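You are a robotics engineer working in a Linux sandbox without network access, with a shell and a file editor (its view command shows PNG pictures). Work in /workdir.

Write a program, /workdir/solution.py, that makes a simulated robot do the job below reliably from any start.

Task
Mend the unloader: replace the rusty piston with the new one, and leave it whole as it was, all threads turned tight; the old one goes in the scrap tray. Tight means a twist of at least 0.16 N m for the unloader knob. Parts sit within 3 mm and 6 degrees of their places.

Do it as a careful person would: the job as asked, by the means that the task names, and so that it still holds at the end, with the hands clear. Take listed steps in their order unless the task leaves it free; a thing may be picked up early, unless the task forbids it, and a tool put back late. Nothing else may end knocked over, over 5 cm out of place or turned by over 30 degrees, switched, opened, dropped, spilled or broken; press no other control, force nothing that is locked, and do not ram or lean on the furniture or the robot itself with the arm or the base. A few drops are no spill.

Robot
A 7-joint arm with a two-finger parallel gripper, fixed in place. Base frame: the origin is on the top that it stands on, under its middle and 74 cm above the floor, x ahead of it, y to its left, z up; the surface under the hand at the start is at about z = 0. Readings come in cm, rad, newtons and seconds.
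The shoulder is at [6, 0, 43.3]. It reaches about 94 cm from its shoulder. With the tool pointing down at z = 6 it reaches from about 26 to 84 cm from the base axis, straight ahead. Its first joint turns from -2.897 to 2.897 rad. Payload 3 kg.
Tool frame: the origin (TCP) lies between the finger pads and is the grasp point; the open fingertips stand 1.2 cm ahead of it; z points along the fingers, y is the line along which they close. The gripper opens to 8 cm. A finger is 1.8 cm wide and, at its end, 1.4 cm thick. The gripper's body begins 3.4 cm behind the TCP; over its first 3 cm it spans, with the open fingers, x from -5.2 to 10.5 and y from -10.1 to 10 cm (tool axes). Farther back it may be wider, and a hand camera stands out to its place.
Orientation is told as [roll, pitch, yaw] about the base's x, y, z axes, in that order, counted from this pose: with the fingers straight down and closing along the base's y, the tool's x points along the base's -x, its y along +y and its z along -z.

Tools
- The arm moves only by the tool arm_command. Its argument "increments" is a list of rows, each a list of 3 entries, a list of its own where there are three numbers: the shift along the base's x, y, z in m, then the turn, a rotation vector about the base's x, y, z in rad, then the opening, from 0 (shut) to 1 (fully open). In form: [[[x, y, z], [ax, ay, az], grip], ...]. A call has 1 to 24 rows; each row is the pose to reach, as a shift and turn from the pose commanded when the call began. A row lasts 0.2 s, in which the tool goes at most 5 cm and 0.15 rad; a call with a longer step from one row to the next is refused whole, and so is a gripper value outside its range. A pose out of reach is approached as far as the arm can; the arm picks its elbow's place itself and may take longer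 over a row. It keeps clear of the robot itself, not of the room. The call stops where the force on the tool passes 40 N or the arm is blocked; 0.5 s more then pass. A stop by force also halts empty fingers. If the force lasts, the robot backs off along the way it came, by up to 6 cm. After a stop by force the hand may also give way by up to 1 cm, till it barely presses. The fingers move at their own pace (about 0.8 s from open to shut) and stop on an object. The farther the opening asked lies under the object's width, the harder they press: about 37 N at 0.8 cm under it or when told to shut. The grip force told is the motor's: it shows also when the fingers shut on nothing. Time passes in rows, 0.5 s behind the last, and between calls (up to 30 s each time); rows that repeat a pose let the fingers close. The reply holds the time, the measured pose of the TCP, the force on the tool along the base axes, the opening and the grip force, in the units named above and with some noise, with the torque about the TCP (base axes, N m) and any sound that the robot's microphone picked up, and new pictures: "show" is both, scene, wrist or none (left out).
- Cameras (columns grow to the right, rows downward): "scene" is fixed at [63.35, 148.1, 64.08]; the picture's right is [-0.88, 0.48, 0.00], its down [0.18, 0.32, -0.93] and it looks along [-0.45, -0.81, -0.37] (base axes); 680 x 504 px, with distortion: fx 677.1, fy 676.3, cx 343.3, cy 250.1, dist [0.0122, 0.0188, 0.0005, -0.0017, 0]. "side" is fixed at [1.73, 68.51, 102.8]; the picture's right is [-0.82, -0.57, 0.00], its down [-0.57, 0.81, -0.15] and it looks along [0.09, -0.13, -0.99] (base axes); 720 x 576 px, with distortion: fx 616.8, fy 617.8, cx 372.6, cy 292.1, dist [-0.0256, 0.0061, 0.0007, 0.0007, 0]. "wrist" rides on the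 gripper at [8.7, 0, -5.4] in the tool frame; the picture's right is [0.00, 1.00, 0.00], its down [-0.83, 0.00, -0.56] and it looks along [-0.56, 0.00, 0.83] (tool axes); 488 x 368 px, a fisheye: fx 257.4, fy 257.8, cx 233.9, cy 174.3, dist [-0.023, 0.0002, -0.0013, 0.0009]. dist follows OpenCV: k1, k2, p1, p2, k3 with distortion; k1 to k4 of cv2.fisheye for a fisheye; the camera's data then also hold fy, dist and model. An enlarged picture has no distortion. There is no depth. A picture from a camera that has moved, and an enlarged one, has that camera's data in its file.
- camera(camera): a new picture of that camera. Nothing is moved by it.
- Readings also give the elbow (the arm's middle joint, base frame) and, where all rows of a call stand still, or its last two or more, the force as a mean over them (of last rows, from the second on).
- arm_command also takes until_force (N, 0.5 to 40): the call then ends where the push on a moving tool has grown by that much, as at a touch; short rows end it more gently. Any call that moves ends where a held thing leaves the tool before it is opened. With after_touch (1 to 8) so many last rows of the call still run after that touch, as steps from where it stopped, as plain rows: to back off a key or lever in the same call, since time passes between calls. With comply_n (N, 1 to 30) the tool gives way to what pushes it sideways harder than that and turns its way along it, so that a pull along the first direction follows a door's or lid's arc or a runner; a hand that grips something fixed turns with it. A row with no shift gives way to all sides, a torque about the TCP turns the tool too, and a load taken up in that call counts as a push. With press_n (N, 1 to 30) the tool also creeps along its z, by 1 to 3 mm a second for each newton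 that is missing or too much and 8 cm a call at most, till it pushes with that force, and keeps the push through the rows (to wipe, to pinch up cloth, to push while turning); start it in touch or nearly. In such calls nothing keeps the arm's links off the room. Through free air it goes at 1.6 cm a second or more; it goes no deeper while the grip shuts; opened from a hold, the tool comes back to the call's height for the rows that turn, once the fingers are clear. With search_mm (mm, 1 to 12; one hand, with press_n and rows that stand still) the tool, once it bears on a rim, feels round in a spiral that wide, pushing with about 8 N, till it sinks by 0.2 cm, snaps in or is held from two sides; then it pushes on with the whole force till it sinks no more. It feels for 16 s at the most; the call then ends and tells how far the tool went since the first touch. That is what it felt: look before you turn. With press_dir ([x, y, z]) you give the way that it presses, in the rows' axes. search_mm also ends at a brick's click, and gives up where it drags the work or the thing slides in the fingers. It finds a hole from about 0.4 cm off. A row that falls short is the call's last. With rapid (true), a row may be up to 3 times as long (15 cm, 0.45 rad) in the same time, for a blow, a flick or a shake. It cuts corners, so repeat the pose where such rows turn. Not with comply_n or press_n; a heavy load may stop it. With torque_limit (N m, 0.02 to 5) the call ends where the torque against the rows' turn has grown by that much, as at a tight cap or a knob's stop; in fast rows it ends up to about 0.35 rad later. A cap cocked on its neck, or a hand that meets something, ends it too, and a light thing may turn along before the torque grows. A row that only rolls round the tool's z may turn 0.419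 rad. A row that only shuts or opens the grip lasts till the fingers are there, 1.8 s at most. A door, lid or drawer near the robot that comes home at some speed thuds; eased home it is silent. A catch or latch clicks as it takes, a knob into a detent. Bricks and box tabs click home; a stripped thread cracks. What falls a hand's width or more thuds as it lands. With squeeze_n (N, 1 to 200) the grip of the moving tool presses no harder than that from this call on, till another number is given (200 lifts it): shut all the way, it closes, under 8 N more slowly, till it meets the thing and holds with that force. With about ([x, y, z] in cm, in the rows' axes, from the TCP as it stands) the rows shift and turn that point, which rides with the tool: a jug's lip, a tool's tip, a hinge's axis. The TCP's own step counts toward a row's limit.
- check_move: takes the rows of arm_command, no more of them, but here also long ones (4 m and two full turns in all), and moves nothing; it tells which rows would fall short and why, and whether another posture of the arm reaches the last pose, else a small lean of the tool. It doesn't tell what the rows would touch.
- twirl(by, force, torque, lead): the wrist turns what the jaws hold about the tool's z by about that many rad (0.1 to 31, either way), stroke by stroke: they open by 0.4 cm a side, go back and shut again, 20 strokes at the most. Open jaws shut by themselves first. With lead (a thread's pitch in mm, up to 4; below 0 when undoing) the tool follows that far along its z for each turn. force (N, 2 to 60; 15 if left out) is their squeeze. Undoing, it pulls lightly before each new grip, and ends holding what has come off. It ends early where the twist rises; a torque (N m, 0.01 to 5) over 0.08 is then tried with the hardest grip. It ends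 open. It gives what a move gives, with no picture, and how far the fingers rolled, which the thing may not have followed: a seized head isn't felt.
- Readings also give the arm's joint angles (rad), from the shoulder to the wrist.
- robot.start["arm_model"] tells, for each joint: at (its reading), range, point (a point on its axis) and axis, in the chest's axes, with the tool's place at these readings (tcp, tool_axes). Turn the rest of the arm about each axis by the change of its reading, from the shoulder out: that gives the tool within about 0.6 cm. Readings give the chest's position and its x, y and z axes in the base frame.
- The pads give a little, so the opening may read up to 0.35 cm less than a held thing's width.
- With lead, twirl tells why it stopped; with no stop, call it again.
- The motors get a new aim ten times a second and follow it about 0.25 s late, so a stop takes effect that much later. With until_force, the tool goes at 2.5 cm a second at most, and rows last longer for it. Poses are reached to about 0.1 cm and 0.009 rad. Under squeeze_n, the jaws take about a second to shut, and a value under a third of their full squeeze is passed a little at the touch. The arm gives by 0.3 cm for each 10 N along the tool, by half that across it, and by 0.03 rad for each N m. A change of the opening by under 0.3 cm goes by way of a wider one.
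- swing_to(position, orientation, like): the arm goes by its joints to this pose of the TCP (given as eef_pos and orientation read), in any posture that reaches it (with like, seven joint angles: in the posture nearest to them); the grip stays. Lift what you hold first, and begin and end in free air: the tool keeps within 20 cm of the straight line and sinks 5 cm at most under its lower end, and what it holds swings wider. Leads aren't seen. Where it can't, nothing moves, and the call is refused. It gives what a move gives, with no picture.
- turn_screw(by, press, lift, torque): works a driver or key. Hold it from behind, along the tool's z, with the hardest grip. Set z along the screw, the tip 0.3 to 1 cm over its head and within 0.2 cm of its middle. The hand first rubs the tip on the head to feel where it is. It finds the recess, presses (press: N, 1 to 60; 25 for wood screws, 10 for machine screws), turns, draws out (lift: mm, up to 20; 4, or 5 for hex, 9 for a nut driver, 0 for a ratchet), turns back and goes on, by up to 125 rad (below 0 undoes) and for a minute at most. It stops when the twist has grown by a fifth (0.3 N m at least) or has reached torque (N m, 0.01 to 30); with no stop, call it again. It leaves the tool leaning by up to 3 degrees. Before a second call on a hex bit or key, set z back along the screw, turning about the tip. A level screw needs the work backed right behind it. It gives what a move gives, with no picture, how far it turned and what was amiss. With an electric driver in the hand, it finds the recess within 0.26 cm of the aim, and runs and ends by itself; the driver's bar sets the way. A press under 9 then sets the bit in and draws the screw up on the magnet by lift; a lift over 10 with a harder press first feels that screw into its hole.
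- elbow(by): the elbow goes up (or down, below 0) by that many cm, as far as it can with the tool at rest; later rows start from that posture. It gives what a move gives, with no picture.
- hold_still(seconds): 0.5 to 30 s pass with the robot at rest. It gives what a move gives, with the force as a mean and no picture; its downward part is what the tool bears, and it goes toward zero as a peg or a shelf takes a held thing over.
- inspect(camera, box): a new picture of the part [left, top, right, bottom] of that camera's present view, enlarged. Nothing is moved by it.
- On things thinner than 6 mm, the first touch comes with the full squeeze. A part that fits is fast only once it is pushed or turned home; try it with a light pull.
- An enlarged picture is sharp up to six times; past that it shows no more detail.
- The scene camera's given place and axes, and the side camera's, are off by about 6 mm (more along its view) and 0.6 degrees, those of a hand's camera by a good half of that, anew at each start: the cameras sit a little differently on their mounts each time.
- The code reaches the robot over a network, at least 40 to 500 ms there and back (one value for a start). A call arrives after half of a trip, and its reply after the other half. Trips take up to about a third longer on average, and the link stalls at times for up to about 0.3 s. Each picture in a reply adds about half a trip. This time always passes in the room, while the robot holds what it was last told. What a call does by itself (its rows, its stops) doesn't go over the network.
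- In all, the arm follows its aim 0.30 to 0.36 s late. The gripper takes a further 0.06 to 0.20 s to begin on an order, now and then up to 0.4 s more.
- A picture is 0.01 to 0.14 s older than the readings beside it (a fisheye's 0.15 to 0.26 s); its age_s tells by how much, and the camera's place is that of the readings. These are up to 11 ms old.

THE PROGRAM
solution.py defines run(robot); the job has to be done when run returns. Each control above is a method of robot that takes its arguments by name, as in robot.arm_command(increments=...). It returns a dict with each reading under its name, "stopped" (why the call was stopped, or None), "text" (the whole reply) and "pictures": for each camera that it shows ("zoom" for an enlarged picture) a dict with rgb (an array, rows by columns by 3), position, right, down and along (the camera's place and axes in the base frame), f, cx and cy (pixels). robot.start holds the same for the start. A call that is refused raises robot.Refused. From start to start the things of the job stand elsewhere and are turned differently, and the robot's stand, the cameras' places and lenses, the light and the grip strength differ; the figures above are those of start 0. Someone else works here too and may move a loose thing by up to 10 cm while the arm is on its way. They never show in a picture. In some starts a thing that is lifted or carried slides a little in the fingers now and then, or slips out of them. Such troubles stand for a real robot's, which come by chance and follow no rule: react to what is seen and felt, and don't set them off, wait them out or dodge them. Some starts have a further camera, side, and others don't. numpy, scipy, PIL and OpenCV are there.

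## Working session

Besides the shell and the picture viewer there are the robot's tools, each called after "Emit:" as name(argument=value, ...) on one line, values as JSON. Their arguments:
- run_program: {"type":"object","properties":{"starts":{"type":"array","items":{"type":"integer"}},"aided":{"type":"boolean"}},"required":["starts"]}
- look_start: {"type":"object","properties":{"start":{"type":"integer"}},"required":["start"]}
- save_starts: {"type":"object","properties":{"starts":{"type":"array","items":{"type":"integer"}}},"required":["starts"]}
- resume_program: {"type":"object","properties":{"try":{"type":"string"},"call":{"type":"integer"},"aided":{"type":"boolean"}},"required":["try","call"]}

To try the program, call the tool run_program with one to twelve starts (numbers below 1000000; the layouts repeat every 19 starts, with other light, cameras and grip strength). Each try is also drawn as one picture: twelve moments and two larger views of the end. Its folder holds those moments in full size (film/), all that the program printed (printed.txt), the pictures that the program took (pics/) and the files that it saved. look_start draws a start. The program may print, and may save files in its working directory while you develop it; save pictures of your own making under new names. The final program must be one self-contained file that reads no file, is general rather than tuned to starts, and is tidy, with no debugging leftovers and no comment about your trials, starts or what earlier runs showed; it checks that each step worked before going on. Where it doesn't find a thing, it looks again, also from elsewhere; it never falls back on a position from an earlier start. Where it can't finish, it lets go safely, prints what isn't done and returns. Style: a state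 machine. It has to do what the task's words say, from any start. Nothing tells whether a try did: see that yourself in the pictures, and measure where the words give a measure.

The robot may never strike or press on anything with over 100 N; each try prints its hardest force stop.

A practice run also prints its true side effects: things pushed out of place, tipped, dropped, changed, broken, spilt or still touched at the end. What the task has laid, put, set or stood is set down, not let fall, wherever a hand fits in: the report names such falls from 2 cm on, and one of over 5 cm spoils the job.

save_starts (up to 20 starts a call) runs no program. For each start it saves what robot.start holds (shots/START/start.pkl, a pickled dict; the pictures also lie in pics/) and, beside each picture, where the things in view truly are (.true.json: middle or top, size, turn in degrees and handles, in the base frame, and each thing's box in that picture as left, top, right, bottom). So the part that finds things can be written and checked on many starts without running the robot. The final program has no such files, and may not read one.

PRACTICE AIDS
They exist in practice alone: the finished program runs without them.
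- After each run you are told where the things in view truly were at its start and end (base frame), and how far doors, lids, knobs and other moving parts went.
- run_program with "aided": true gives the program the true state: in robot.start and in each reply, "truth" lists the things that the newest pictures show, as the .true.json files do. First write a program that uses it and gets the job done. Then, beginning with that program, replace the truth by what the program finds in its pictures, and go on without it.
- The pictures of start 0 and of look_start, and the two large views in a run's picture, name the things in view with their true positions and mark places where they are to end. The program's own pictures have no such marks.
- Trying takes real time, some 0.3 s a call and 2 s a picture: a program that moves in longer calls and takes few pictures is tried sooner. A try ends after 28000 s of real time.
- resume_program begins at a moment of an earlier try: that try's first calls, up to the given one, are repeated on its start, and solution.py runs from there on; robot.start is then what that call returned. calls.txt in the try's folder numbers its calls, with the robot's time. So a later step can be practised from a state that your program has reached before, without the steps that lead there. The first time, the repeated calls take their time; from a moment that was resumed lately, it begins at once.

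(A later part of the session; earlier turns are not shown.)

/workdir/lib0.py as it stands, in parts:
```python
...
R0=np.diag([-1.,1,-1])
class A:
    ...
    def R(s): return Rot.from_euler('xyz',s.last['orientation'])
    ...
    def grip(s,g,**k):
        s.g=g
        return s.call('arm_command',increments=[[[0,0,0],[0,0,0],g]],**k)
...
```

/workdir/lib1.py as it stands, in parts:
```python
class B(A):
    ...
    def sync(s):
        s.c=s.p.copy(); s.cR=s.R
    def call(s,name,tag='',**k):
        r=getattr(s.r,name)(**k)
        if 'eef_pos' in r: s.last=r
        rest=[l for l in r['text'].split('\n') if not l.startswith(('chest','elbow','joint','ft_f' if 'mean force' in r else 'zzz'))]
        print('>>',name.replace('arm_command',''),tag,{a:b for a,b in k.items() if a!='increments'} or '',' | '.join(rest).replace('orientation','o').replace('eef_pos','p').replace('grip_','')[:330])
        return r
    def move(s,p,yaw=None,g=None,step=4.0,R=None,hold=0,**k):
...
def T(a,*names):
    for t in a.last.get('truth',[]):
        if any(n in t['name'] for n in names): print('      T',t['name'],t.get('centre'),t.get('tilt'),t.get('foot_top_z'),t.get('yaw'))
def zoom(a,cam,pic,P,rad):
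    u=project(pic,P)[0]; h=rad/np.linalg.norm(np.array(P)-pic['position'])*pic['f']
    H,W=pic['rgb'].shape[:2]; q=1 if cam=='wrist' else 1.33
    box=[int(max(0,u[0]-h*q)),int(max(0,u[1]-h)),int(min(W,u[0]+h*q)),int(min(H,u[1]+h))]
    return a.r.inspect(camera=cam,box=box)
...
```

```bash
cd /workdir; d=runs/007_start3; cut -c1-330 $d/printed.txt | head -6; tail -13 $d/calls.txt | head -4
```

```text
>> twirl  {'by': 31, 'force': 20, 'lead': 1.5, 'torque': 0.25} t: 358.6 | p: [10.96, -44.98, 11.35] | o: [-0.012, 0.012, 2.337] | mean force: [0.11, 0.16, 0.08] | torque: [0.0, 0.04, -0.02] | width: 6.03 | force: 0.0 | fingers rolled: 18.326 | strokes: 7
      T unloader knob [11.0, -45.0, 9.8] 0 [6.9, 12.7] 119.0
>> twirl  {'by': 31, 'force': 20, 'lead': 1.5, 'torque': 0.25} t: 407.0 | p: [11.0, -44.99, 11.21] | o: [0.016, 0.005, -1.442] | mean force: [0.12, 0.24, -0.21] | torque: [-0.05, -0.01, 0.02] | width: 6.0 | force: 0.1 | fingers rolled: 6.667 | strokes: 5 | stopped: the twist at the wrist rose to the torque asked for
      T unloader knob [11.0, -45.0, 9.7] 0 [6.8, 12.6] 96.0
t: 407.0
eef_pos: [11.0, -44.99, 11.21]
117 290.5 s hold_still
118 358.6 s twirl
119 407.0 s twirl
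120 408.9 s arm_command
```

View /workdir/runs/007_start3/film.png

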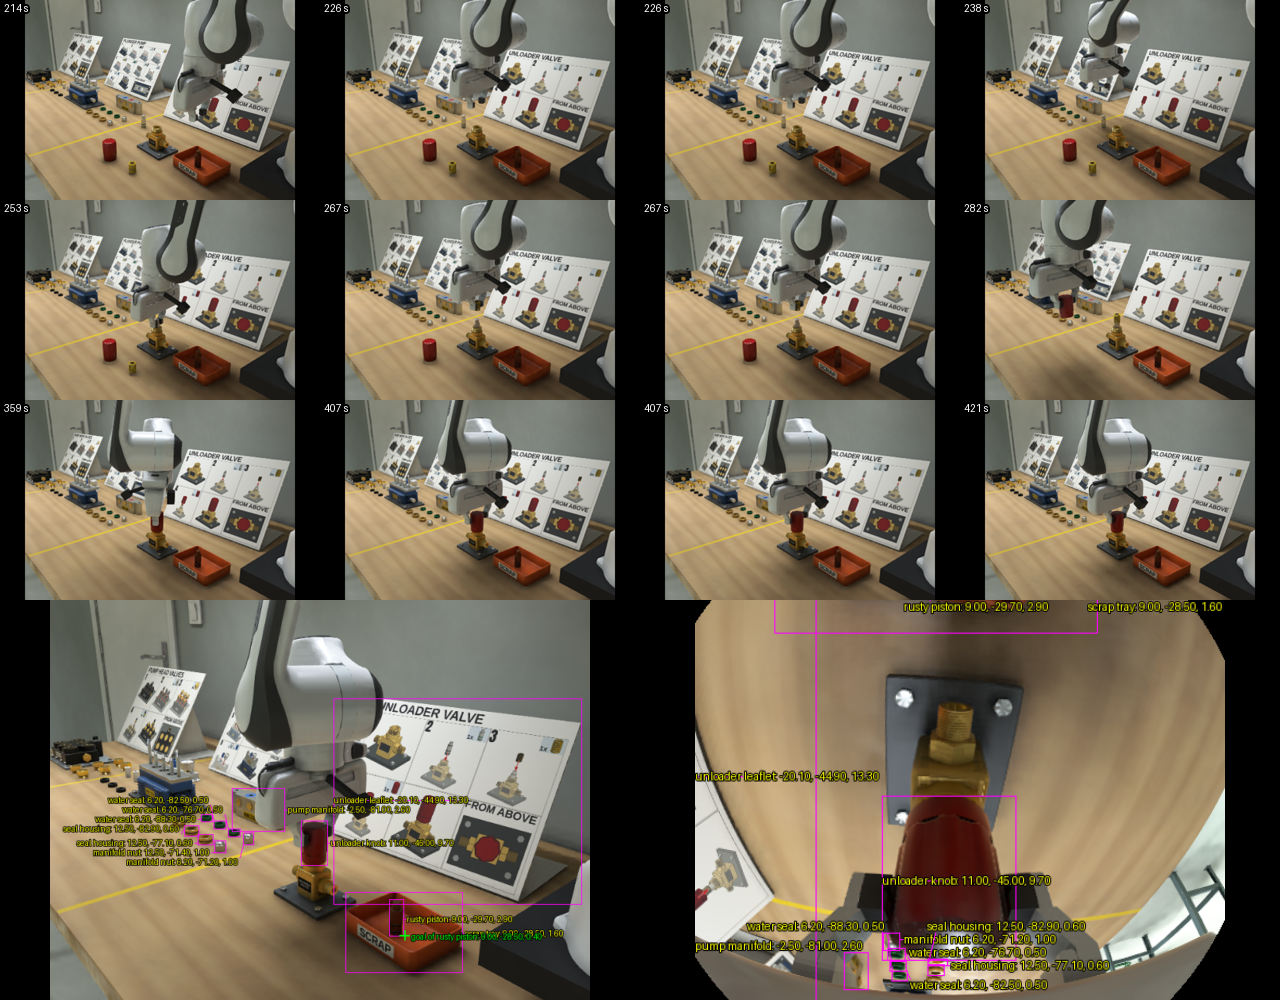

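```bash
cd /workdir; cat > logw.py <<'E'
import pickle as _pk
class Log:
    def __init__(s,robot):
        s.robot=robot; s.start=robot.start; s.Refused=robot.Refused; s.log=[]; s.tag=''; s.add('start',{},robot.start)
    def add(s,name,k,r):
        e={a:b for a,b in r.items() if a not in('pictures','arm_model')}
        e['pictures']={c:{**{a:b for a,b in p.items() if a!='rgb'},'png':cv2.imencode('.png',p['rgb'])[1]} for c,p in (r.get('pictures') or {}).items()}
        s.log.append(dict(name=name,args=k,tag=s.tag,reply=e))
    def __getattr__(s,name):
        def f(**k):
            r=getattr(s.robot,name)(**k); s.add(name,k,r); return r
        return f
    def dump(s): _pk.dump(s.log,open('log.pkl','wb'))
E
cat > e6.py <<'E'
def run(robot):
    L=Log(robot)
    try: job(L)
    finally: L.dump()
def job(L):
    a=B(L); known={}
    def tr(n):
        for e in L.log[::-1]:
            for t in e['reply'].get('truth',[]):
                if t['name']==n: return t
    def pos(n): return np.array(tr(n)['centre'],float)
    w=L.start['pictures']['wrist']; Rt=a.R.as_matrix()@R0
    mount={k:Rt.T@(w[k]-(a.p if k=='position' else 0)) for k in('position','right','down','along')}
    def wz(P,rad,tag):
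        Rt=a.R.as_matrix()@R0; pic=dict(w); pic.update({k:Rt@v+(a.p if k=='position' else 0) for k,v in mount.items()})
        L.tag=tag; zoom(a,'wrist',pic,P,rad); L.tag=''
    def wide(tag): L.tag=tag; L.camera(camera='wrist'); L.tag=''
    k=pos('unloader knob'); az=np.arctan2(k[1],k[0]); K=k[:2]; psi=np.radians(tr('unloader knob')['yaw'])
    u=np.array([np.cos(psi),np.sin(psi)]); v=np.array([-u[1],u[0]])
    def dirv(y): return np.array([np.cos(y),np.sin(y)])
    def held(n):
        t=tr(n); print('      HELD',n,np.round(np.array(t['centre'])-a.p,2),'tilt',t['tilt'],'w',a.last['grip_width'])
    a.move([*a.p[:2],33]); a.move([*K,33],az)
    for y in (-1.5,0,1.5,3.0):
        a.move([*(K-6*dirv(az+y)),31],az+y,hold=2); wide('survey')
    for y in (3.0,1.5,0,-1.5):
        a.move([*K,17],az+y,hold=2); wz(k,4.5,'knob_on')
    a.move([*K,17],az); a.move([*K,11.1],az,hold=2,step=2); wz(k,4.5,'knob_pre'); a.grip(0,squeeze_n=20)
    for i in range(5):
        r=a.call('twirl',by=-31,force=20,lead=-1.5)
        if r['stopped']: break
    a.sync(); a.g=0
    def lift(n,z,rad,dz):
        a.move([*a.c[:2],z],step=1.5,hold=2); held(n); wz(a.p-[0,0,dz],rad,'held '+n)
    def turn_to(y,z):
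        cur=a.cR.as_euler('xyz')[2]; j=a.last['joint angles']; 
        rel=(cur-az+2.3)%(2*np.pi)-2.3
        for q in np.linspace(rel,y-az,int(abs(rel-y+az)/2.5)+2)[1:]: a.move([*a.c[:2],z],az+q)
    def put(n,xy,z0,y,g):
        a.move([*xy,18],y,hold=2); held(n); wide('before put '+n)
        a.move([*xy,z0+2],y); a.move([*xy,z0-1.5],y,step=0.4,until_force=3); held(n); a.grip(g); a.move([*xy,18],y); T(a,n)
    lift('unloader knob',18.5,4.5,1.5); turn_to(az,18.5); held('unloader knob')
    np_=pos('new piston')[:2]; tray=pos('scrap tray')[:2] if tr('scrap tray') else K+16*u
    spots=[K+i*u-j*v for i in(-10,-5,0,5,10) for j in(13,17,9)]
    spots=[s for s in spots if np.linalg.norm(s-np_)>8 and np.linalg.norm(s-tray)>13 and np.linalg.norm(s-K)>12.5]
    KP=spots[0]; SP=[s for s in spots if np.linalg.norm(s-KP)>9][0]
    put('unloader knob',KP,4.3,az,0.8)
    a.move([*K,15],az,g=0.5,hold=2); wz([*K,9.5],3.5,'spring_on'); a.move([*K,11.1],az,hold=2,step=2); a.grip(0,squeeze_n=15)
    lift('unloader spring',15,2.5,0.5); put('unloader spring',SP,1.9,az,0.5)
    a.move([*K,14],az,g=0.5,hold=2); wz([*K,8.5],3.5,'rusty_on'); a.move([*K,9.4],az,hold=2,step=2); a.grip(0,squeeze_n=25)
    lift('rusty piston',15,3.2,1.5); wide('tray'); tray=pos('scrap tray')[:2]; tray=tray+2*tray/np.linalg.norm(tray)
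    put('rusty piston',tray,4.4,az,0.5); wide('after tray')
    a.move([*K,13],az,hold=2); wz([*K,7.5],2.8,'neck')
    def pick(n,z,y,g,sq,rad):
        a.move([*a.c[:2],18]); wide('find '+n)
        for i in range(3):
            p=pos(n); a.move([*p[:2],18],y,g=g); a.move([*p[:2],z+6],y,hold=2); wz(p,rad+0.5,'stand '+n)
            if np.linalg.norm(pos(n)-p)<0.3: break
            print('MOVED',n,p,pos(n)); a.move([*a.c[:2],18])
        a.move([*p[:2],z],y,step=1.5,hold=2); wz(p,rad,'pre '+n); T(a,n); a.grip(0,squeeze_n=sq); held(n)
    def insert(n,z0,z1,dz,rad,g):
        a.move([*K,max(z0,15)],az,hold=2); held(n)
        off=pos(n)[:2]-a.p[:2]; a.move([*(K-off),z0],az,hold=2); held(n); wz(a.p-[0,0,dz],rad,'over '+n)
        a.move([*(K-off),z1-0.6],az,step=0.4,until_force=4); held(n); a.grip(g); a.move([*K,z1+5],hold=2); T(a,n); wz([*K,z1-1],rad+.5,'in '+n)
    py=(psi+np.pi/2-az+1.2)%np.pi-1.2+az
    pick('new piston',4.0,py,0.5,25,3.3); lift('new piston',15,3.2,1.5); insert('new piston',13.5,9.4,1.5,3.2,0.5)
    pick('unloader spring',1.9,py,0.5,15,2.3); lift('unloader spring',15,2.5,0.5); insert('unloader spring',14,11.1,0.5,2.5,0.5)
    pick('unloader knob',4.3,py,0.8,25,4.3); lift('unloader knob',18.5,4.5,1.5); insert('unloader knob',18,11.7,1.5,4.5,0.8)
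E
cat > mk.sh <<'E'
#!/bin/bash
cat lib0.py lib1.py logw.py $1 > solution.py
E
./mk.sh e6.py
```

```text
(no output)
```

Emit:
run_program(starts=[0,1,6,12], aided=true)

```text
start 0: the program crashed; ended at 214 s after 39 calls; force stops 1, the hardest at 40 N; side effects: none; picture: runs/008_start0/film.png
truly, at the start (base frame, cm): new piston middle [4.2, 58.8, 2.5], turned -85.0 degrees; unloader knob middle [13.5, 50.2, 9.7], turned -135.0 degrees; scrap top [3.2, 37.1, 0.4], turned -138.0 degrees; unloader leaflet middle [40.2, 25.8, 13.3], turned -135.0 degrees; scrap tray middle [3.2, 37.1, 1.6], turned -138.0 degrees; manifold nut middle [35.4, 65.3, 1.0], turned 90.0 degrees; manifold nut middle [31.1, 69.9, 1.0], turned 65.0 degrees
truly, at the end (base frame, cm): new piston middle [4.2, 58.8, 2.5], turned -85.0 degrees; unloader knob middle [13.5, 50.2, 10.3], turned -77.0 degrees; scrap top [3.2, 37.1, 0.4], turned -138.0 degrees; scrap tray middle [3.2, 37.1, 1.6], turned -138.0 degrees; manifold nut middle [31.1, 69.9, 1.0], turned 65.0 degrees; manifold nut middle [35.4, 65.3, 1.0], turned 90.0 degrees; water seal middle [39.3, 69.2, 0.5], turned 50.0 degrees; seal housing middle [35.1, 73.9, 0.6], turned 50.0 degrees; unloader leaflet middle [40.2, 25.8, 13.3], turned -135.0 degrees; pump manifold middle [48.5, 66.1, 2.6], turned -132.0 degrees; water seal middle [43.4, 73.3, 0.5], turned 93.0 degrees; seal housing middle [39.2, 78.0, 0.6], turned 93.0 degrees
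2.8 ] {'until_force': 3} t: 203.7 | p: [11.32, 66.52, 2.82] | o: [-0.002, 0.005, 1.314] | ft_force: [0.4, 0.4, 0.2] | torque: [0.0, 0.0, 0.0] | width: 0.0 | force: 0.1
      HELD unloader knob [  2.18 -16.32   7.48] tilt 0 w 0.0
>>    t: 205.2 | p: [11.33, 66.52, 2.82] | o: [-0.002, 0.005, 1.314] | mean force: [-0.02, -0.04, -0.12] | torque: [0.02, 0.01, -0.04] | width: 6.36 | force: 0.1
>>  [11.38 66.46 18.  ]  t: 206.7 | p: [11.41, 66.64, 17.9] | o: [-0.002, 0.004, 1.314] | ft_force: [-0.5, -0.9, 0.2] | torque: [0.0, 0.0, 0.05] | width: 6.36 | force: 0.0
      T unloader knob [13.5, 50.2, 10.3] 0 [7.4, 13.2] -77.0
>>  [13.5 50.2 15. ]  t: 208.8 | p: [13.68, 50.44, 15.11] | o: [-0.002, -0.002, 1.314] | mean force: [-0.14, -0.77, 0.3] | torque: [0.01, -0.01, -0.03] | width: 3.98 | force: 0.1
>>  [13.5 50.2 11.1]  t: 209.8 | p: [13.71, 50.39, 14.39] | o: [0.0, -0.002, 1.314] | ft_force: [-1.2, -0.2, 1.1] | torque: [0.01, 0.04, 0.01] | width: 3.98 | force: 0.4 | stops so far: 1, the hardest at 40 N | stopped in row 3: the force on the tool passed its limit at 40 N (the readings are from after the stop); the commanded pose is now the measur
>>   {'squeeze_n': 15} t: 212.7 | p: [13.71, 50.39, 14.39] | o: [0.0, 0.0, 1.314] | mean force: [-0.03, -0.23, 0.07] | torque: [0.0, 0.03, 0.01] | width: 0.01 | force: 16.3 | stops so far: 1, the hardest at 40 N
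>>  [13.5 50.2 15. ]  t: 214.0 | p: [13.7, 50.4, 14.99] | o: [0.0, 0.0, 1.314] | mean force: [0.11, -0.09, -0.18] | torque: [-0.02, -0.04, -0.01] | width: 0.01 | force: 16.7 | stops so far: 1, the hardest at 40 N
Traceback (most recent call last):
  File "solution.py", line 110, in run
    try: job(L)
         ~~~^^^
  File "solution.py", line 156, in job
    lift('unloader spring',15,2.5,0.5); put('unloader spring',SP,1.9,az,0.5)
    ~~~~^^^^^^^^^^^^^^^^^^^^^^^^^^^^^^
  File "solution.py", line 141, in lift
    a.move([*a.c[:2],z],step=1.5,hold=2); held(n); wz(a.p-[0,0,dz],rad,'held '+n)
                                          ~~~~^^^
  File "solution.py", line 129, in held
    t=tr(n); print('      HELD',n,np.round(np.array(t['centre'])-a.p,2),'tilt',t['tilt'],'w',a.last['grip_width'])
                                                    ~^^^^^^^^^^
TypeError: 'NoneType' object is not subscriptable

start 1: the program ran to its end; ended at 316 s after 113 calls; force stops 9, the hardest at 61 N; side effects: pressed on wally- with the arm or base; picture: runs/008_start1/film.png
truly, at the start (base frame, cm): new piston middle [59.4, 12.6, 2.5], turned 71.0 degrees; unloader knob middle [50.0, 26.0, 9.7], turned 180.0 degrees; scrap top [33.5, 24.0, 0.4], turned 177.0 degrees; scrap tray middle [33.5, 24.0, 1.6], turned 177.0 degrees
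truly, at the end (base frame, cm): new piston middle [59.4, 12.6, 2.5], turned 71.0 degrees; unloader spring middle [50.0, 26.0, 10.6], turned -173.0 degrees; unloader knob middle [49.6, 47.7, 2.1], turned -3.0 degrees; rusty piston middle [50.0, 26.0, 7.9], turned 171.0 degrees; scrap top [33.5, 24.0, 0.4], turned 177.0 degrees; scrap tray middle [33.5, 24.0, 1.6], turned 177.0 degrees; manifold nut middle [76.4, 27.5, 1.0], turned 20.0 degrees; manifold nut middle [76.2, 21.2, 1.0], turned 45.0 degrees; unloader leaflet middle [41.2, -6.5, 13.3], turned -165.0 degrees; seal housing middle [82.1, 27.5, 0.6], turned 5.0 degrees; water seal middle [81.7, 21.2, 0.5], turned 5.0 degrees; pump manifold middle [86.0, 12.5, 2.6], turned -177.0 degrees; seal housing middle [87.9, 27.5, 0.6], turned 48.0 degrees; water seal middle [87.5, 21.2, 0.5], turned 48.0 degrees
>   {'squeeze_n': 25} t: 303.2 | p: [30.84, 44.32, 2.86] | o: [0.028, 0.001, -0.697] | mean force: [-0.03, 0.08, 0.02] | torque: [0.0, 0.0, -0.02] | width: 5.78 | force: 23.9 | hardest press of base, trunk or arm so far: 529 N | stops so far: 15, the hardest at 61 N
      HELD unloader knob [-0.74  0.38 -0.86] tilt 91 w 5.78
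>>  [30.6 44.2 18.5]  t: 305.7 | p: [30.84, 44.33, 12.8] | o: [0.028, 0.002, -0.705] | ft_force: [0.5, 0.6, -1.3] | torque: [0.04, 0.05, 0.02] | width: 5.78 | force: 24.2 | out of reach, approached as far as the arm can: row 8 (row 8: joint 7 at its end (1 is at the shoulder); short by 1.5 cm and 0.0 rad) | hardest press of base, trunk or arm so far:
      HELD unloader knob [-0.74  0.37 -0.8 ] tilt 91 w 5.78
>>  [50. 26. 18.]  t: 309.0 | p: [49.87, 26.92, 12.67] | o: [0.024, 0.019, -1.787] | mean force: [-5.72, 18.6, 5.71] | torque: [0.2, 0.13, -0.02] | width: 5.66 | force: 21.7 | hardest press of base, trunk or arm so far: 529 N | stops so far: 15, the hardest at 61 N
      HELD unloader knob [-0.17  1.48 -0.67] tilt 91 w 5.66
>>  [50.17 24.52 18.  ]  t: 310.3 | p: [50.41, 24.99, 12.25] | o: [0.031, 0.004, -1.792] | mean force: [0.03, -1.35, -0.07] | torque: [-0.03, 0.03, 0.01] | width: 3.27 | force: 0.0 | hardest press of base, trunk or arm so far: 529 N | stops so far: 15, the hardest at 61 N | stopped in row 3: the held thing left the tool; the commanded pose is now the me
      HELD unloader knob [-0.51 23.11 -9.85] tilt 96 w 3.27
>>  [50.17 24.52 11.1 ] {'until_force': 4} t: 311.9 | p: [50.05, 25.13, 12.22] | o: [0.028, -0.002, -1.785] | ft_force: [-3.9, -0.5, 0.6] | torque: [0.0, 0.09, 0.01] | width: 1.97 | force: 22.5 | hardest press of base, trunk or arm so far: 529 N | stops so far: 15, the hardest at 61 N | stopped in row 2: the force on the tool changed by as much as was asked; the commande
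      HELD unloader knob [ -0.45  22.57 -10.12] tilt 90 w 1.97
>>    t: 313.9 | p: [50.04, 25.13, 12.24] | o: [0.026, -0.002, -1.785] | mean force: [-0.29, -0.1, 0.04] | torque: [-0.02, 0.0, 0.01] | width: 6.39 | force: 0.1 | hardest press of base, trunk or arm so far: 529 N | stops so far: 15, the hardest at 61 N
>>  [50.  26.  16.7]  t: 315.6 | p: [50.1, 26.36, 16.67] | o: [0.032, 0.005, -1.794] | mean force: [-0.05, -0.11, 0.41] | torque: [0.0, -0.02, 0.03] | width: 6.39 | force: 0.1 | hardest press of base, trunk or arm so far: 529 N | stops so far: 15, the hardest at 61 N
      T unloader knob [49.6, 47.7, 2.1] 90 [-0.1, 4.2] -3.0

start 6: the program ran to its end; ended at 294 s after 113 calls; force stops 7, the hardest at 60 N; side effects: ul knob on the floor; picture: runs/008_start6/film.png
truly, at the start (base frame, cm): new piston middle [57.0, -27.6, 2.5], turned 100.0 degrees; unloader knob middle [53.7, -16.9, 9.7], turned 135.0 degrees; scrap top [40.7, -6.7, 0.4], turned 132.0 degrees; scrap tray middle [40.7, -6.7, 1.6], turned 132.0 degrees
truly, at the end (base frame, cm): new piston middle [57.0, -27.6, 2.5], turned 100.0 degrees; unloader spring middle [56.5, -5.8, 1.0], turned 168.0 degrees; unloader knob middle [150.8, 9.2, -71.9], turned -138.0 degrees; rusty piston middle [53.7, -17.0, 7.9], turned 160.0 degrees; scrap top [40.7, -6.7, 0.4], turned 132.0 degrees; scrap tray middle [40.7, -6.7, 1.6], turned 132.0 degrees; unloader leaflet middle [33.2, -29.9, 13.3], turned 150.0 degrees; manifold nut middle [73.5, -34.5, 1.0], turned -25.0 degrees; manifold nut middle [68.9, -38.9, 1.0], turned 0.0 degrees; seal housing middle [77.5, -38.6, 0.6], turned -40.0 degrees; water seal middle [72.8, -42.8, 0.5], turned -40.0 degrees; seal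 housing middle [81.6, -42.7, 0.6], turned 3.0 degrees; water seal middle [76.9, -46.9, 0.5], turned 3.0 degrees; pump manifold middle [69.7, -51.9, 2.6], turned 138.0 degrees
far: 100 N | stops so far: 11, the hardest at 60 N
      T unloader knob [62.5, -14.1, 2.1] 90 [-0.4, 4.5] -42.0
>>   {'squeeze_n': 25} t: 280.6 | p: [63.51, -12.5, 3.3] | o: [0.049, -0.011, -2.107] | mean force: [-0.14, 0.07, 0.27] | torque: [0.05, 0.02, -0.02] | width: 3.91 | force: 24.7 | hardest press of base, trunk or arm so far: 100 N | stops so far: 11, the hardest at 60 N
      HELD unloader knob [-1.11 -2.   -1.3 ] tilt 90 w 3.91
>>  [ 62.5 -14.1  18.5]  t: 283.7 | p: [63.53, -12.58, 17.5] | o: [0.049, -0.011, -2.107] | mean force: [-0.33, -0.19, -0.37] | torque: [0.01, -0.02, -0.02] | width: 3.91 | force: 24.8 | hardest press of base, trunk or arm so far: 100 N | stops so far: 11, the hardest at 60 N
      HELD unloader knob [-1.13 -1.92 -1.3 ] tilt 90 w 3.91
>>  [ 53.7 -16.9  18. ]  t: 286.7 | p: [54.62, -15.36, 16.94] | o: [0.053, -0.005, 3.086] | mean force: [-0.39, -0.04, -0.6] | torque: [-0.02, -0.02, -0.03] | width: 3.91 | force: 25.4 | hardest press of base, trunk or arm so far: 100 N | stops so far: 11, the hardest at 60 N
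      HELD unloader knob [-2.22  0.06 -1.24] tilt 90 w 3.91
>>  [ 55.92 -16.96  18.  ]  t: 288.0 | p: [56.83, -15.35, 16.99] | o: [0.052, -0.005, 3.084] | mean force: [0.49, -0.15, -0.26] | torque: [0.02, 0.0, -0.05] | width: 3.91 | force: 25.6 | hardest press of base, trunk or arm so far: 100 N | stops so far: 11, the hardest at 60 N
      HELD unloader knob [-2.23  0.05 -1.29] tilt 90 w 3.91
>>  [ 55.92 -16.96  11.1 ] {'until_force': 4} t: 291.3 | p: [56.95, -15.34, 13.16] | o: [0.052, -0.005, 3.084] | ft_force: [-0.2, 0.0, -0.6] | torque: [0.0, 0.01, -0.02] | width: 3.91 | force: 24.3 | hardest press of base, trunk or arm so far: 100 N | stops so far: 11, the hardest at 60 N | stopped in row 12: the force on the tool changed by as much as was asked; the comman
      HELD unloader knob [-2.25  0.04 -1.16] tilt 92 w 3.91
>>    t: 292.6 | p: [56.95, -15.34, 13.19] | o: [0.052, -0.005, 3.084] | mean force: [0.07, 0.02, -0.39] | torque: [-0.03, 0.0, 0.03] | width: 6.4 | force: 0.1 | hardest press of base, trunk or arm so far: 100 N | stops so far: 11, the hardest at 60 N
>>  [ 53.7 -16.9  16.7]  t: 294.1 | p: [54.68, -15.32, 16.72] | o: [0.052, -0.005, 3.084] | mean force: [-0.4, -0.25, 0.6] | torque: [-0.02, 0.05, 0.0] | width: 6.4 | force: 0.1 | heard: thud, thud | hardest press of base, trunk or arm so far: 100 N | stops so far: 11, the hardest at 60 N
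      T unloader knob [145.3, 4.3, -71.9] 90 [-74.5, -69.4] -138.0

start 12: the program ran to its end; ended at 347 s after 112 calls; force stops 3, the hardest at 48 N; side effects: none; picture: runs/008_start12/film.png
truly, at the start (base frame, cm): new piston middle [54.9, 5.6, 2.5], turned 65.0 degrees; unloader knob middle [40.0, 16.0, 9.7], turned 180.0 degrees; scrap top [23.5, 14.0, 0.4], turned 177.0 degrees; manifold nut middle [66.4, 17.5, 1.0], turned 20.0 degrees; manifold nut middle [66.2, 11.2, 1.0], turned 45.0 degrees; unloader leaflet middle [39.5, -11.5, 13.3], turned 172.0 degrees; seal housing middle [72.1, 17.5, 0.6], turned 5.0 degrees; water seal middle [71.7, 11.2, 0.5], turned 5.0 degrees; scrap tray middle [23.5, 14.0, 1.6], turned 177.0 degrees; pump manifold middle [76.0, 2.5, 2.6], turned -177.0 degrees; seal housing middle [77.9, 17.5, 0.6], turned 48.0 degrees; water seal middle [77.5, 11.2, 0.5], turned 48.0 degrees
truly, at the end (base frame, cm): new piston middle [54.9, 5.6, 2.5], turned 65.0 degrees; unloader spring middle [40.0, 29.1, 1.4], turned -179.0 degrees; unloader knob middle [50.1, 29.3, 2.9], turned -92.0 degrees; rusty piston middle [33.4, 15.6, 2.5], turned -171.0 degrees; scrap tray middle [23.5, 14.0, 1.6], turned 177.0 degrees; manifold nut middle [66.4, 17.5, 1.0], turned 20.0 degrees; manifold nut middle [66.2, 11.2, 1.0], turned 45.0 degrees; seal housing middle [72.1, 17.5, 0.6], turned 5.0 degrees; unloader leaflet middle [39.5, -11.5, 13.3], turned 172.0 degrees; water seal middle [71.7, 11.2, 0.5], turned 5.0 degrees; seal housing middle [77.9, 17.5, 0.6], turned 48.0 degrees; water seal middle [77.5, 11.2, 0.5], turned 48.0 degrees; pump manifold middle [76.0, 2.5, 2.6], turned -177.0 degrees
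tops so far: 3, the hardest at 48 N
>>  [50.1 29.3 10.3]  t: 316.0 | p: [38.45, 27.3, 9.57] | o: [0.002, 0.007, -2.135] | mean force: [0.09, 0.73, -0.4] | torque: [0.01, -0.01, 0.01] | width: 6.41 | force: 0.0 | stops so far: 3, the hardest at 48 N
>>  [50.1 29.3  4.3]  t: 319.5 | p: [38.78, 27.52, 3.5] | o: [0.002, 0.007, -2.135] | mean force: [0.06, 0.38, -0.33] | torque: [-0.03, -0.01, 0.01] | width: 6.41 | force: 0.0 | stops so far: 3, the hardest at 48 N
      T unloader knob [50.1, 29.3, 2.9] 0 [0.0, 5.8] -92.0
>>   {'squeeze_n': 25} t: 323.5 | p: [38.78, 27.52, 3.5] | o: [0.002, 0.007, -2.135] | mean force: [-0.05, -0.12, 0.05] | torque: [-0.01, 0.01, -0.01] | width: 0.0 | force: 19.8 | stops so far: 3, the hardest at 48 N
      HELD unloader knob [11.32  1.78 -0.6 ] tilt 0 w 0.0
>>  [50.1 29.3 18.5]  t: 328.0 | p: [38.74, 27.55, 17.53] | o: [0.005, 0.016, -2.135] | mean force: [-0.1, -0.34, 0.04] | torque: [0.01, -0.03, -0.03] | width: 0.0 | force: 20.0 | stops so far: 3, the hardest at 48 N
      HELD unloader knob [ 11.36   1.75 -14.63] tilt 0 w 0.0
>>  [40. 16. 18.]  t: 332.1 | p: [28.78, 14.38, 17.22] | o: [0.003, 0.01, 2.96] | mean force: [-0.29, -0.16, -0.01] | torque: [-0.03, 0.02, -0.01] | width: 0.0 | force: 19.8 | stops so far: 3, the hardest at 48 N
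      HELD unloader knob [ 21.32  14.92 -14.32] tilt 0 w 0.0
>>  [18.68  1.08 18.  ]  t: 333.9 | p: [20.22, 8.24, 17.34] | o: [0.002, 0.01, 2.96] | ft_force: [0.2, -1.2, 0.6] | torque: [0.0, -0.03, -0.01] | width: 0.0 | force: 19.6 | out of reach, approached as far as the arm can: row 3 (row 3: the arm would meet the robot's body; short by 0.6 cm and 0.0 rad) | stops so far: 3, the hardest at 48 N
      HELD unloader knob [ 29.88  21.06 -14.44] tilt 0 w 0.0
>>  [18.68  1.08 11.1 ] {'until_force': 4} t: 340.4 | p: [20.13, 8.29, 10.21] | o: [0.003, 0.01, 2.96] | ft_force: [-0.3, 0.0, 0.0] | torque: [0.0, 0.0, 0.01] | width: 0.0 | force: 19.9 | stops so far: 3, the hardest at 48 N
      HELD unloader knob [29.97 21.01 -7.31] tilt 0 w 0.0
>>    t: 342.7 | p: [20.12, 8.29, 10.2] | o: [0.003, 0.01, 2.96] | mean force: [-0.23, 0.16, 0.03] | torque: [0.02, 0.03, 0.0] | width: 6.44 | force: 0.1 | stops so far: 3, the hardest at 48 N
>>  [40.  16.  16.7]  t: 345.7 | p: [41.31, 23.37, 15.64] | o: [0.003, 0.01, 2.96] | mean force: [0.48, -0.08, 0.63] | torque: [-0.02, 0.02, -0.01] | width: 6.44 | force: 0.1 | stops so far: 3, the hardest at 48 N
      T unloader knob [50.1, 29.3, 2.9] 0 [0.0, 5.8] -92.0
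```

```bash
cd /workdir; cat > lg.py <<'E'
import sys,pickle,numpy as np
L=pickle.load(open(sys.argv[1]+'/log.pkl','rb'))
a,b=(int(sys.argv[2]),int(sys.argv[3])) if len(sys.argv)>2 else (0,999)
for i,e in enumerate(L):
    r=e['reply']
    if not a<=i<=b or 'eef_pos' not in r: continue
    ar={k:v for k,v in e['args'].items() if k!='increments'}
    ex=[l for l in r['text'].split('\n') if not l.startswith(('t:','eef','orie','ft_f','mean f','torque','grip_','joint','elbow','chest','stops so','hardest'))]
    print(i,e['name'][:5],ar or '',r['t'],r['eef_pos'],round(r['orientation'][2],2),'w',r['grip_width'],r['grip_force'],'q',np.round(r['joint angles'],1).tolist(),' | '.join(ex)[:200])
E
python3 lg.py runs/008_start0 12 26; echo; python3 lg.py runs/008_start1 0 40
```

```text
13 arm_c  22.4 [13.43, 50.19, 16.9] 2.81 w 8.02 0.1 q [1.5, 0.4, -0.1, 2.4, 0.1, 0.4, -1.5] 
15 arm_c  25.8 [13.43, 50.24, 16.92] 1.31 w 8.02 0.2 q [1.8, 0.4, -0.3, 2.4, 0.3, 0.4, -0.1] 
17 arm_c  29.2 [13.48, 50.29, 16.95] -0.19 w 8.02 0.0 q [2.1, 0.5, -0.6, 2.3, 0.6, 0.5, 1.2] 
19 arm_c  32.1 [13.45, 50.24, 16.98] 1.31 w 8.02 0.1 q [1.8, 0.4, -0.3, 2.4, 0.3, 0.4, -0.1] 
20 arm_c  33.8 [13.48, 50.12, 11.03] 1.31 w 8.02 0.1 q [1.7, 0.6, -0.3, 2.3, 0.4, 0.3, -0.2] 
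22 arm_c {'squeeze_n': 20} 36.6 [13.48, 50.12, 11.03] 1.31 w 4.07 17.9 q [1.7, 0.6, -0.3, 2.3, 0.4, 0.3, -0.2] 
23 twirl {'by': -31, 'force': 20, 'lead': -1.5} 101.4 [13.52, 50.16, 11.3] -0.78 w 6.18 0.1 q [0.5, 0.8, 0.8, 2.2, -1.1, 0.6, -3.3] fingers rolled: -13.631 | strokes: 6
24 twirl {'by': -31, 'force': 20, 'lead': -1.5} 168.5 [13.3, 50.2, 11.49] -0.79 w 6.17 0.1 q [0.4, 0.8, 0.9, 2.2, -1.2, 0.7, -3.3] fingers rolled: -12.566 | strokes: 5
25 twirl {'by': -31, 'force': 20, 'lead': -1.5} 192.7 [13.43, 50.16, 11.48] 2.79 w 6.28 0.0 q [0.8, 0.6, 0.5, 2.3, -0.8, 0.4, -0.8] fingers rolled: -0.454 | strokes: 2 | stopped: it turns too hard, or the strokes slip, at about 1.08 N m
26 arm_c  194.8 [13.58, 50.33, 18.52] 2.79 w 2.24 0.0 q [0.7, 0.5, 0.7, 2.3, -0.6, 0.5, -1.0] 

0 start  0.0 [36.0, 37.93, 32.44] 0.0 w 8.03 0.0 q [0.9, -0.0, 0.0, 2.4, 0.0, 0.8, 0.9] 
1 arm_c  1.1 [35.98, 37.94, 33.04] 0.0 w 8.03 0.0 q [0.9, -0.0, 0.0, 2.4, 0.0, 0.8, 0.9] 
2 arm_c  3.1 [50.1, 25.84, 33.07] 0.48 w 8.03 0.1 q [0.7, 0.0, -0.2, 2.3, 0.0, 0.8, 0.0] 
3 arm_c  6.6 [46.9, 31.07, 31.09] -1.02 w 8.03 0.1 q [0.8, 0.1, -0.1, 2.3, 0.0, 0.8, 1.7] 
5 arm_c  10.6 [44.56, 23.26, 30.92] 0.48 w 8.03 0.0 q [0.7, -0.1, -0.1, 2.5, -0.0, 0.7, 0.1] 
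7 arm_c  14.5 [52.31, 20.47, 31.02] 1.98 w 8.03 0.0 q [0.6, 0.1, -0.2, 2.3, 0.0, 0.7, -1.6] 
9 arm_c  18.6 [55.69, 27.93, 31.0] -2.81 w 8.03 0.0 q [0.7, 0.2, -0.1, 2.1, 0.0, 0.8, -3.0] 
11 arm_c  21.1 [50.07, 25.94, 16.94] -2.81 w 8.03 0.1 q [0.7, 0.4, -0.1, 2.4, 0.1, 0.4, -3.0] 
13 arm_c  25.0 [50.02, 26.02, 16.93] 1.98 w 8.03 0.1 q [1.0, 0.4, -0.4, 2.3, 0.4, 0.4, -1.7] 
15 arm_c  28.9 [49.99, 25.95, 16.95] 0.48 w 8.03 0.1 q [1.3, 0.5, -0.7, 2.3, 0.6, 0.5, -0.4] 
17 arm_c  32.9 [50.01, 25.98, 17.06] -1.02 w 8.03 0.0 q [1.5, 0.6, -0.9, 2.3, 0.9, 0.6, 0.9] 
19 arm_c  36.5 [49.98, 26.01, 16.99] 0.48 w 8.03 0.0 q [1.3, 0.5, -0.7, 2.3, 0.6, 0.5, -0.4] 
20 arm_c  38.5 [49.99, 25.96, 10.99] 0.48 w 8.03 0.0 q [1.2, 0.6, -0.5, 2.3, 0.8, 0.4, -0.5] 
22 arm_c {'squeeze_n': 20} 41.6 [49.97, 25.99, 10.99] 0.48 w 4.08 20.6 q [1.2, 0.6, -0.5, 2.3, 0.8, 0.4, -0.5] 
23 twirl {'by': -31, 'force': 20, 'lead': -1.5} 107.8 [49.98, 26.0, 11.24] -1.78 w 6.2 0.1 q [-0.2, 0.7, 0.6, 2.2, -0.9, 0.5, -3.4] fingers rolled: -13.456 | strokes: 6
24 twirl {'by': -31, 'force': 20, 'lead': -1.5} 175.6 [49.96, 26.05, 11.56] -1.78 w 6.2 0.1 q [-0.3, 0.7, 0.7, 2.2, -1.0, 0.6, -3.3] fingers rolled: -12.566 | strokes: 5
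25 twirl {'by': -31, 'force': 20, 'lead': -1.5} 195.4 [49.96, 25.99, 12.13] -1.61 w 4.06 19.9 q [-0.3, 0.7, 0.8, 2.2, -1.0, 0.6, -3.4] fingers rolled: -3.316 | strokes: 2 | stopped: it has come off its thread and is still held
26 arm_c  197.7 [50.06, 26.0, 18.55] -1.61 w 4.06 20.6 q [-0.5, 0.6, 0.9, 2.3, -0.9, 0.6, -3.5] 
28 arm_c  199.9 [49.85, 26.07, 18.54] -1.26 w 4.06 20.5 q [-0.8, 1.3, 1.4, 2.2, -1.5, 1.2, -3.6] out of reach, approached as far as the arm can: row 3 (row 3: joint 7 at its end (1 is at the shoulder); short by 0.0 cm and 0.07 rad) | the forearm leant on something, up to 21 N | stopped in row 4: 
29 arm_c  201.2 [51.87, 28.56, 18.47] -1.27 w 4.06 20.4 q [-0.8, 1.4, 1.4, 2.1, -1.5, 1.4, -3.6] out of reach, approached as far as the arm can: row 2 (row 2: joint 7 at its end (1 is at the shoulder); short by 3.4 cm and 0.0 rad)
31 arm_c  203.3 [52.09, 29.45, 9.89] -1.27 w 4.06 20.1 q [-0.6, 1.4, 1.2, 2.1, -1.6, 1.2, -3.6] stopped in row 3: the force on the tool passed its limit at 43 N (the readings are from after the stop); the commanded pose is now the measured one
32 arm_c {'until_force': 3} 204.6 [52.13, 29.58, 9.73] -1.27 w 3.95 15.2 q [-0.6, 1.4, 1.2, 2.0, -1.6, 1.2, -3.6] stopped in row 3: the force on the tool changed by as much as was asked; the commanded pose now lies on the row's line, as far along as the tool got
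33 arm_c  206.2 [52.02, 29.45, 9.82] -1.27 w 6.43 0.0 q [-0.6, 1.4, 1.2, 2.1, -1.6, 1.2, -3.6] 
34 arm_c  207.7 [52.11, 29.4, 18.16] -1.27 w 6.43 0.1 q [-0.7, 1.5, 1.4, 2.1, -1.5, 1.4, -3.6] 
35 arm_c  209.6 [49.6, 26.87, 17.35] -1.27 w 4.01 0.1 q [-0.8, 1.4, 1.4, 2.2, -1.5, 1.3, -3.6] the forearm leant on something, up to 67 N | stopped in row 3: the arm was blocked (forearm on something outside); the commanded pose is now the measured one
37 arm_c  212.9 [48.98, 26.46, 13.38] -1.26 w 4.01 0.1 q [-0.8, 1.3, 1.3, 2.2, -1.6, 1.2, -3.6] the forearm leant on something, up to 41 N | stopped in row 5: the arm was blocked (forearm on something outside); the commanded pose is now the measured one
38 arm_c {'squeeze_n': 15} 216.5 [48.98, 26.47, 13.37] -1.26 w 0.0 16.4 q [-0.8, 1.3, 1.3, 2.2, -1.6, 1.2, -3.6] 
39 arm_c  218.2 [48.99, 26.47, 15.18] -1.26 w 0.0 16.6 q [-0.8, 1.3, 1.3, 2.2, -1.5, 1.2, -3.6] 
```

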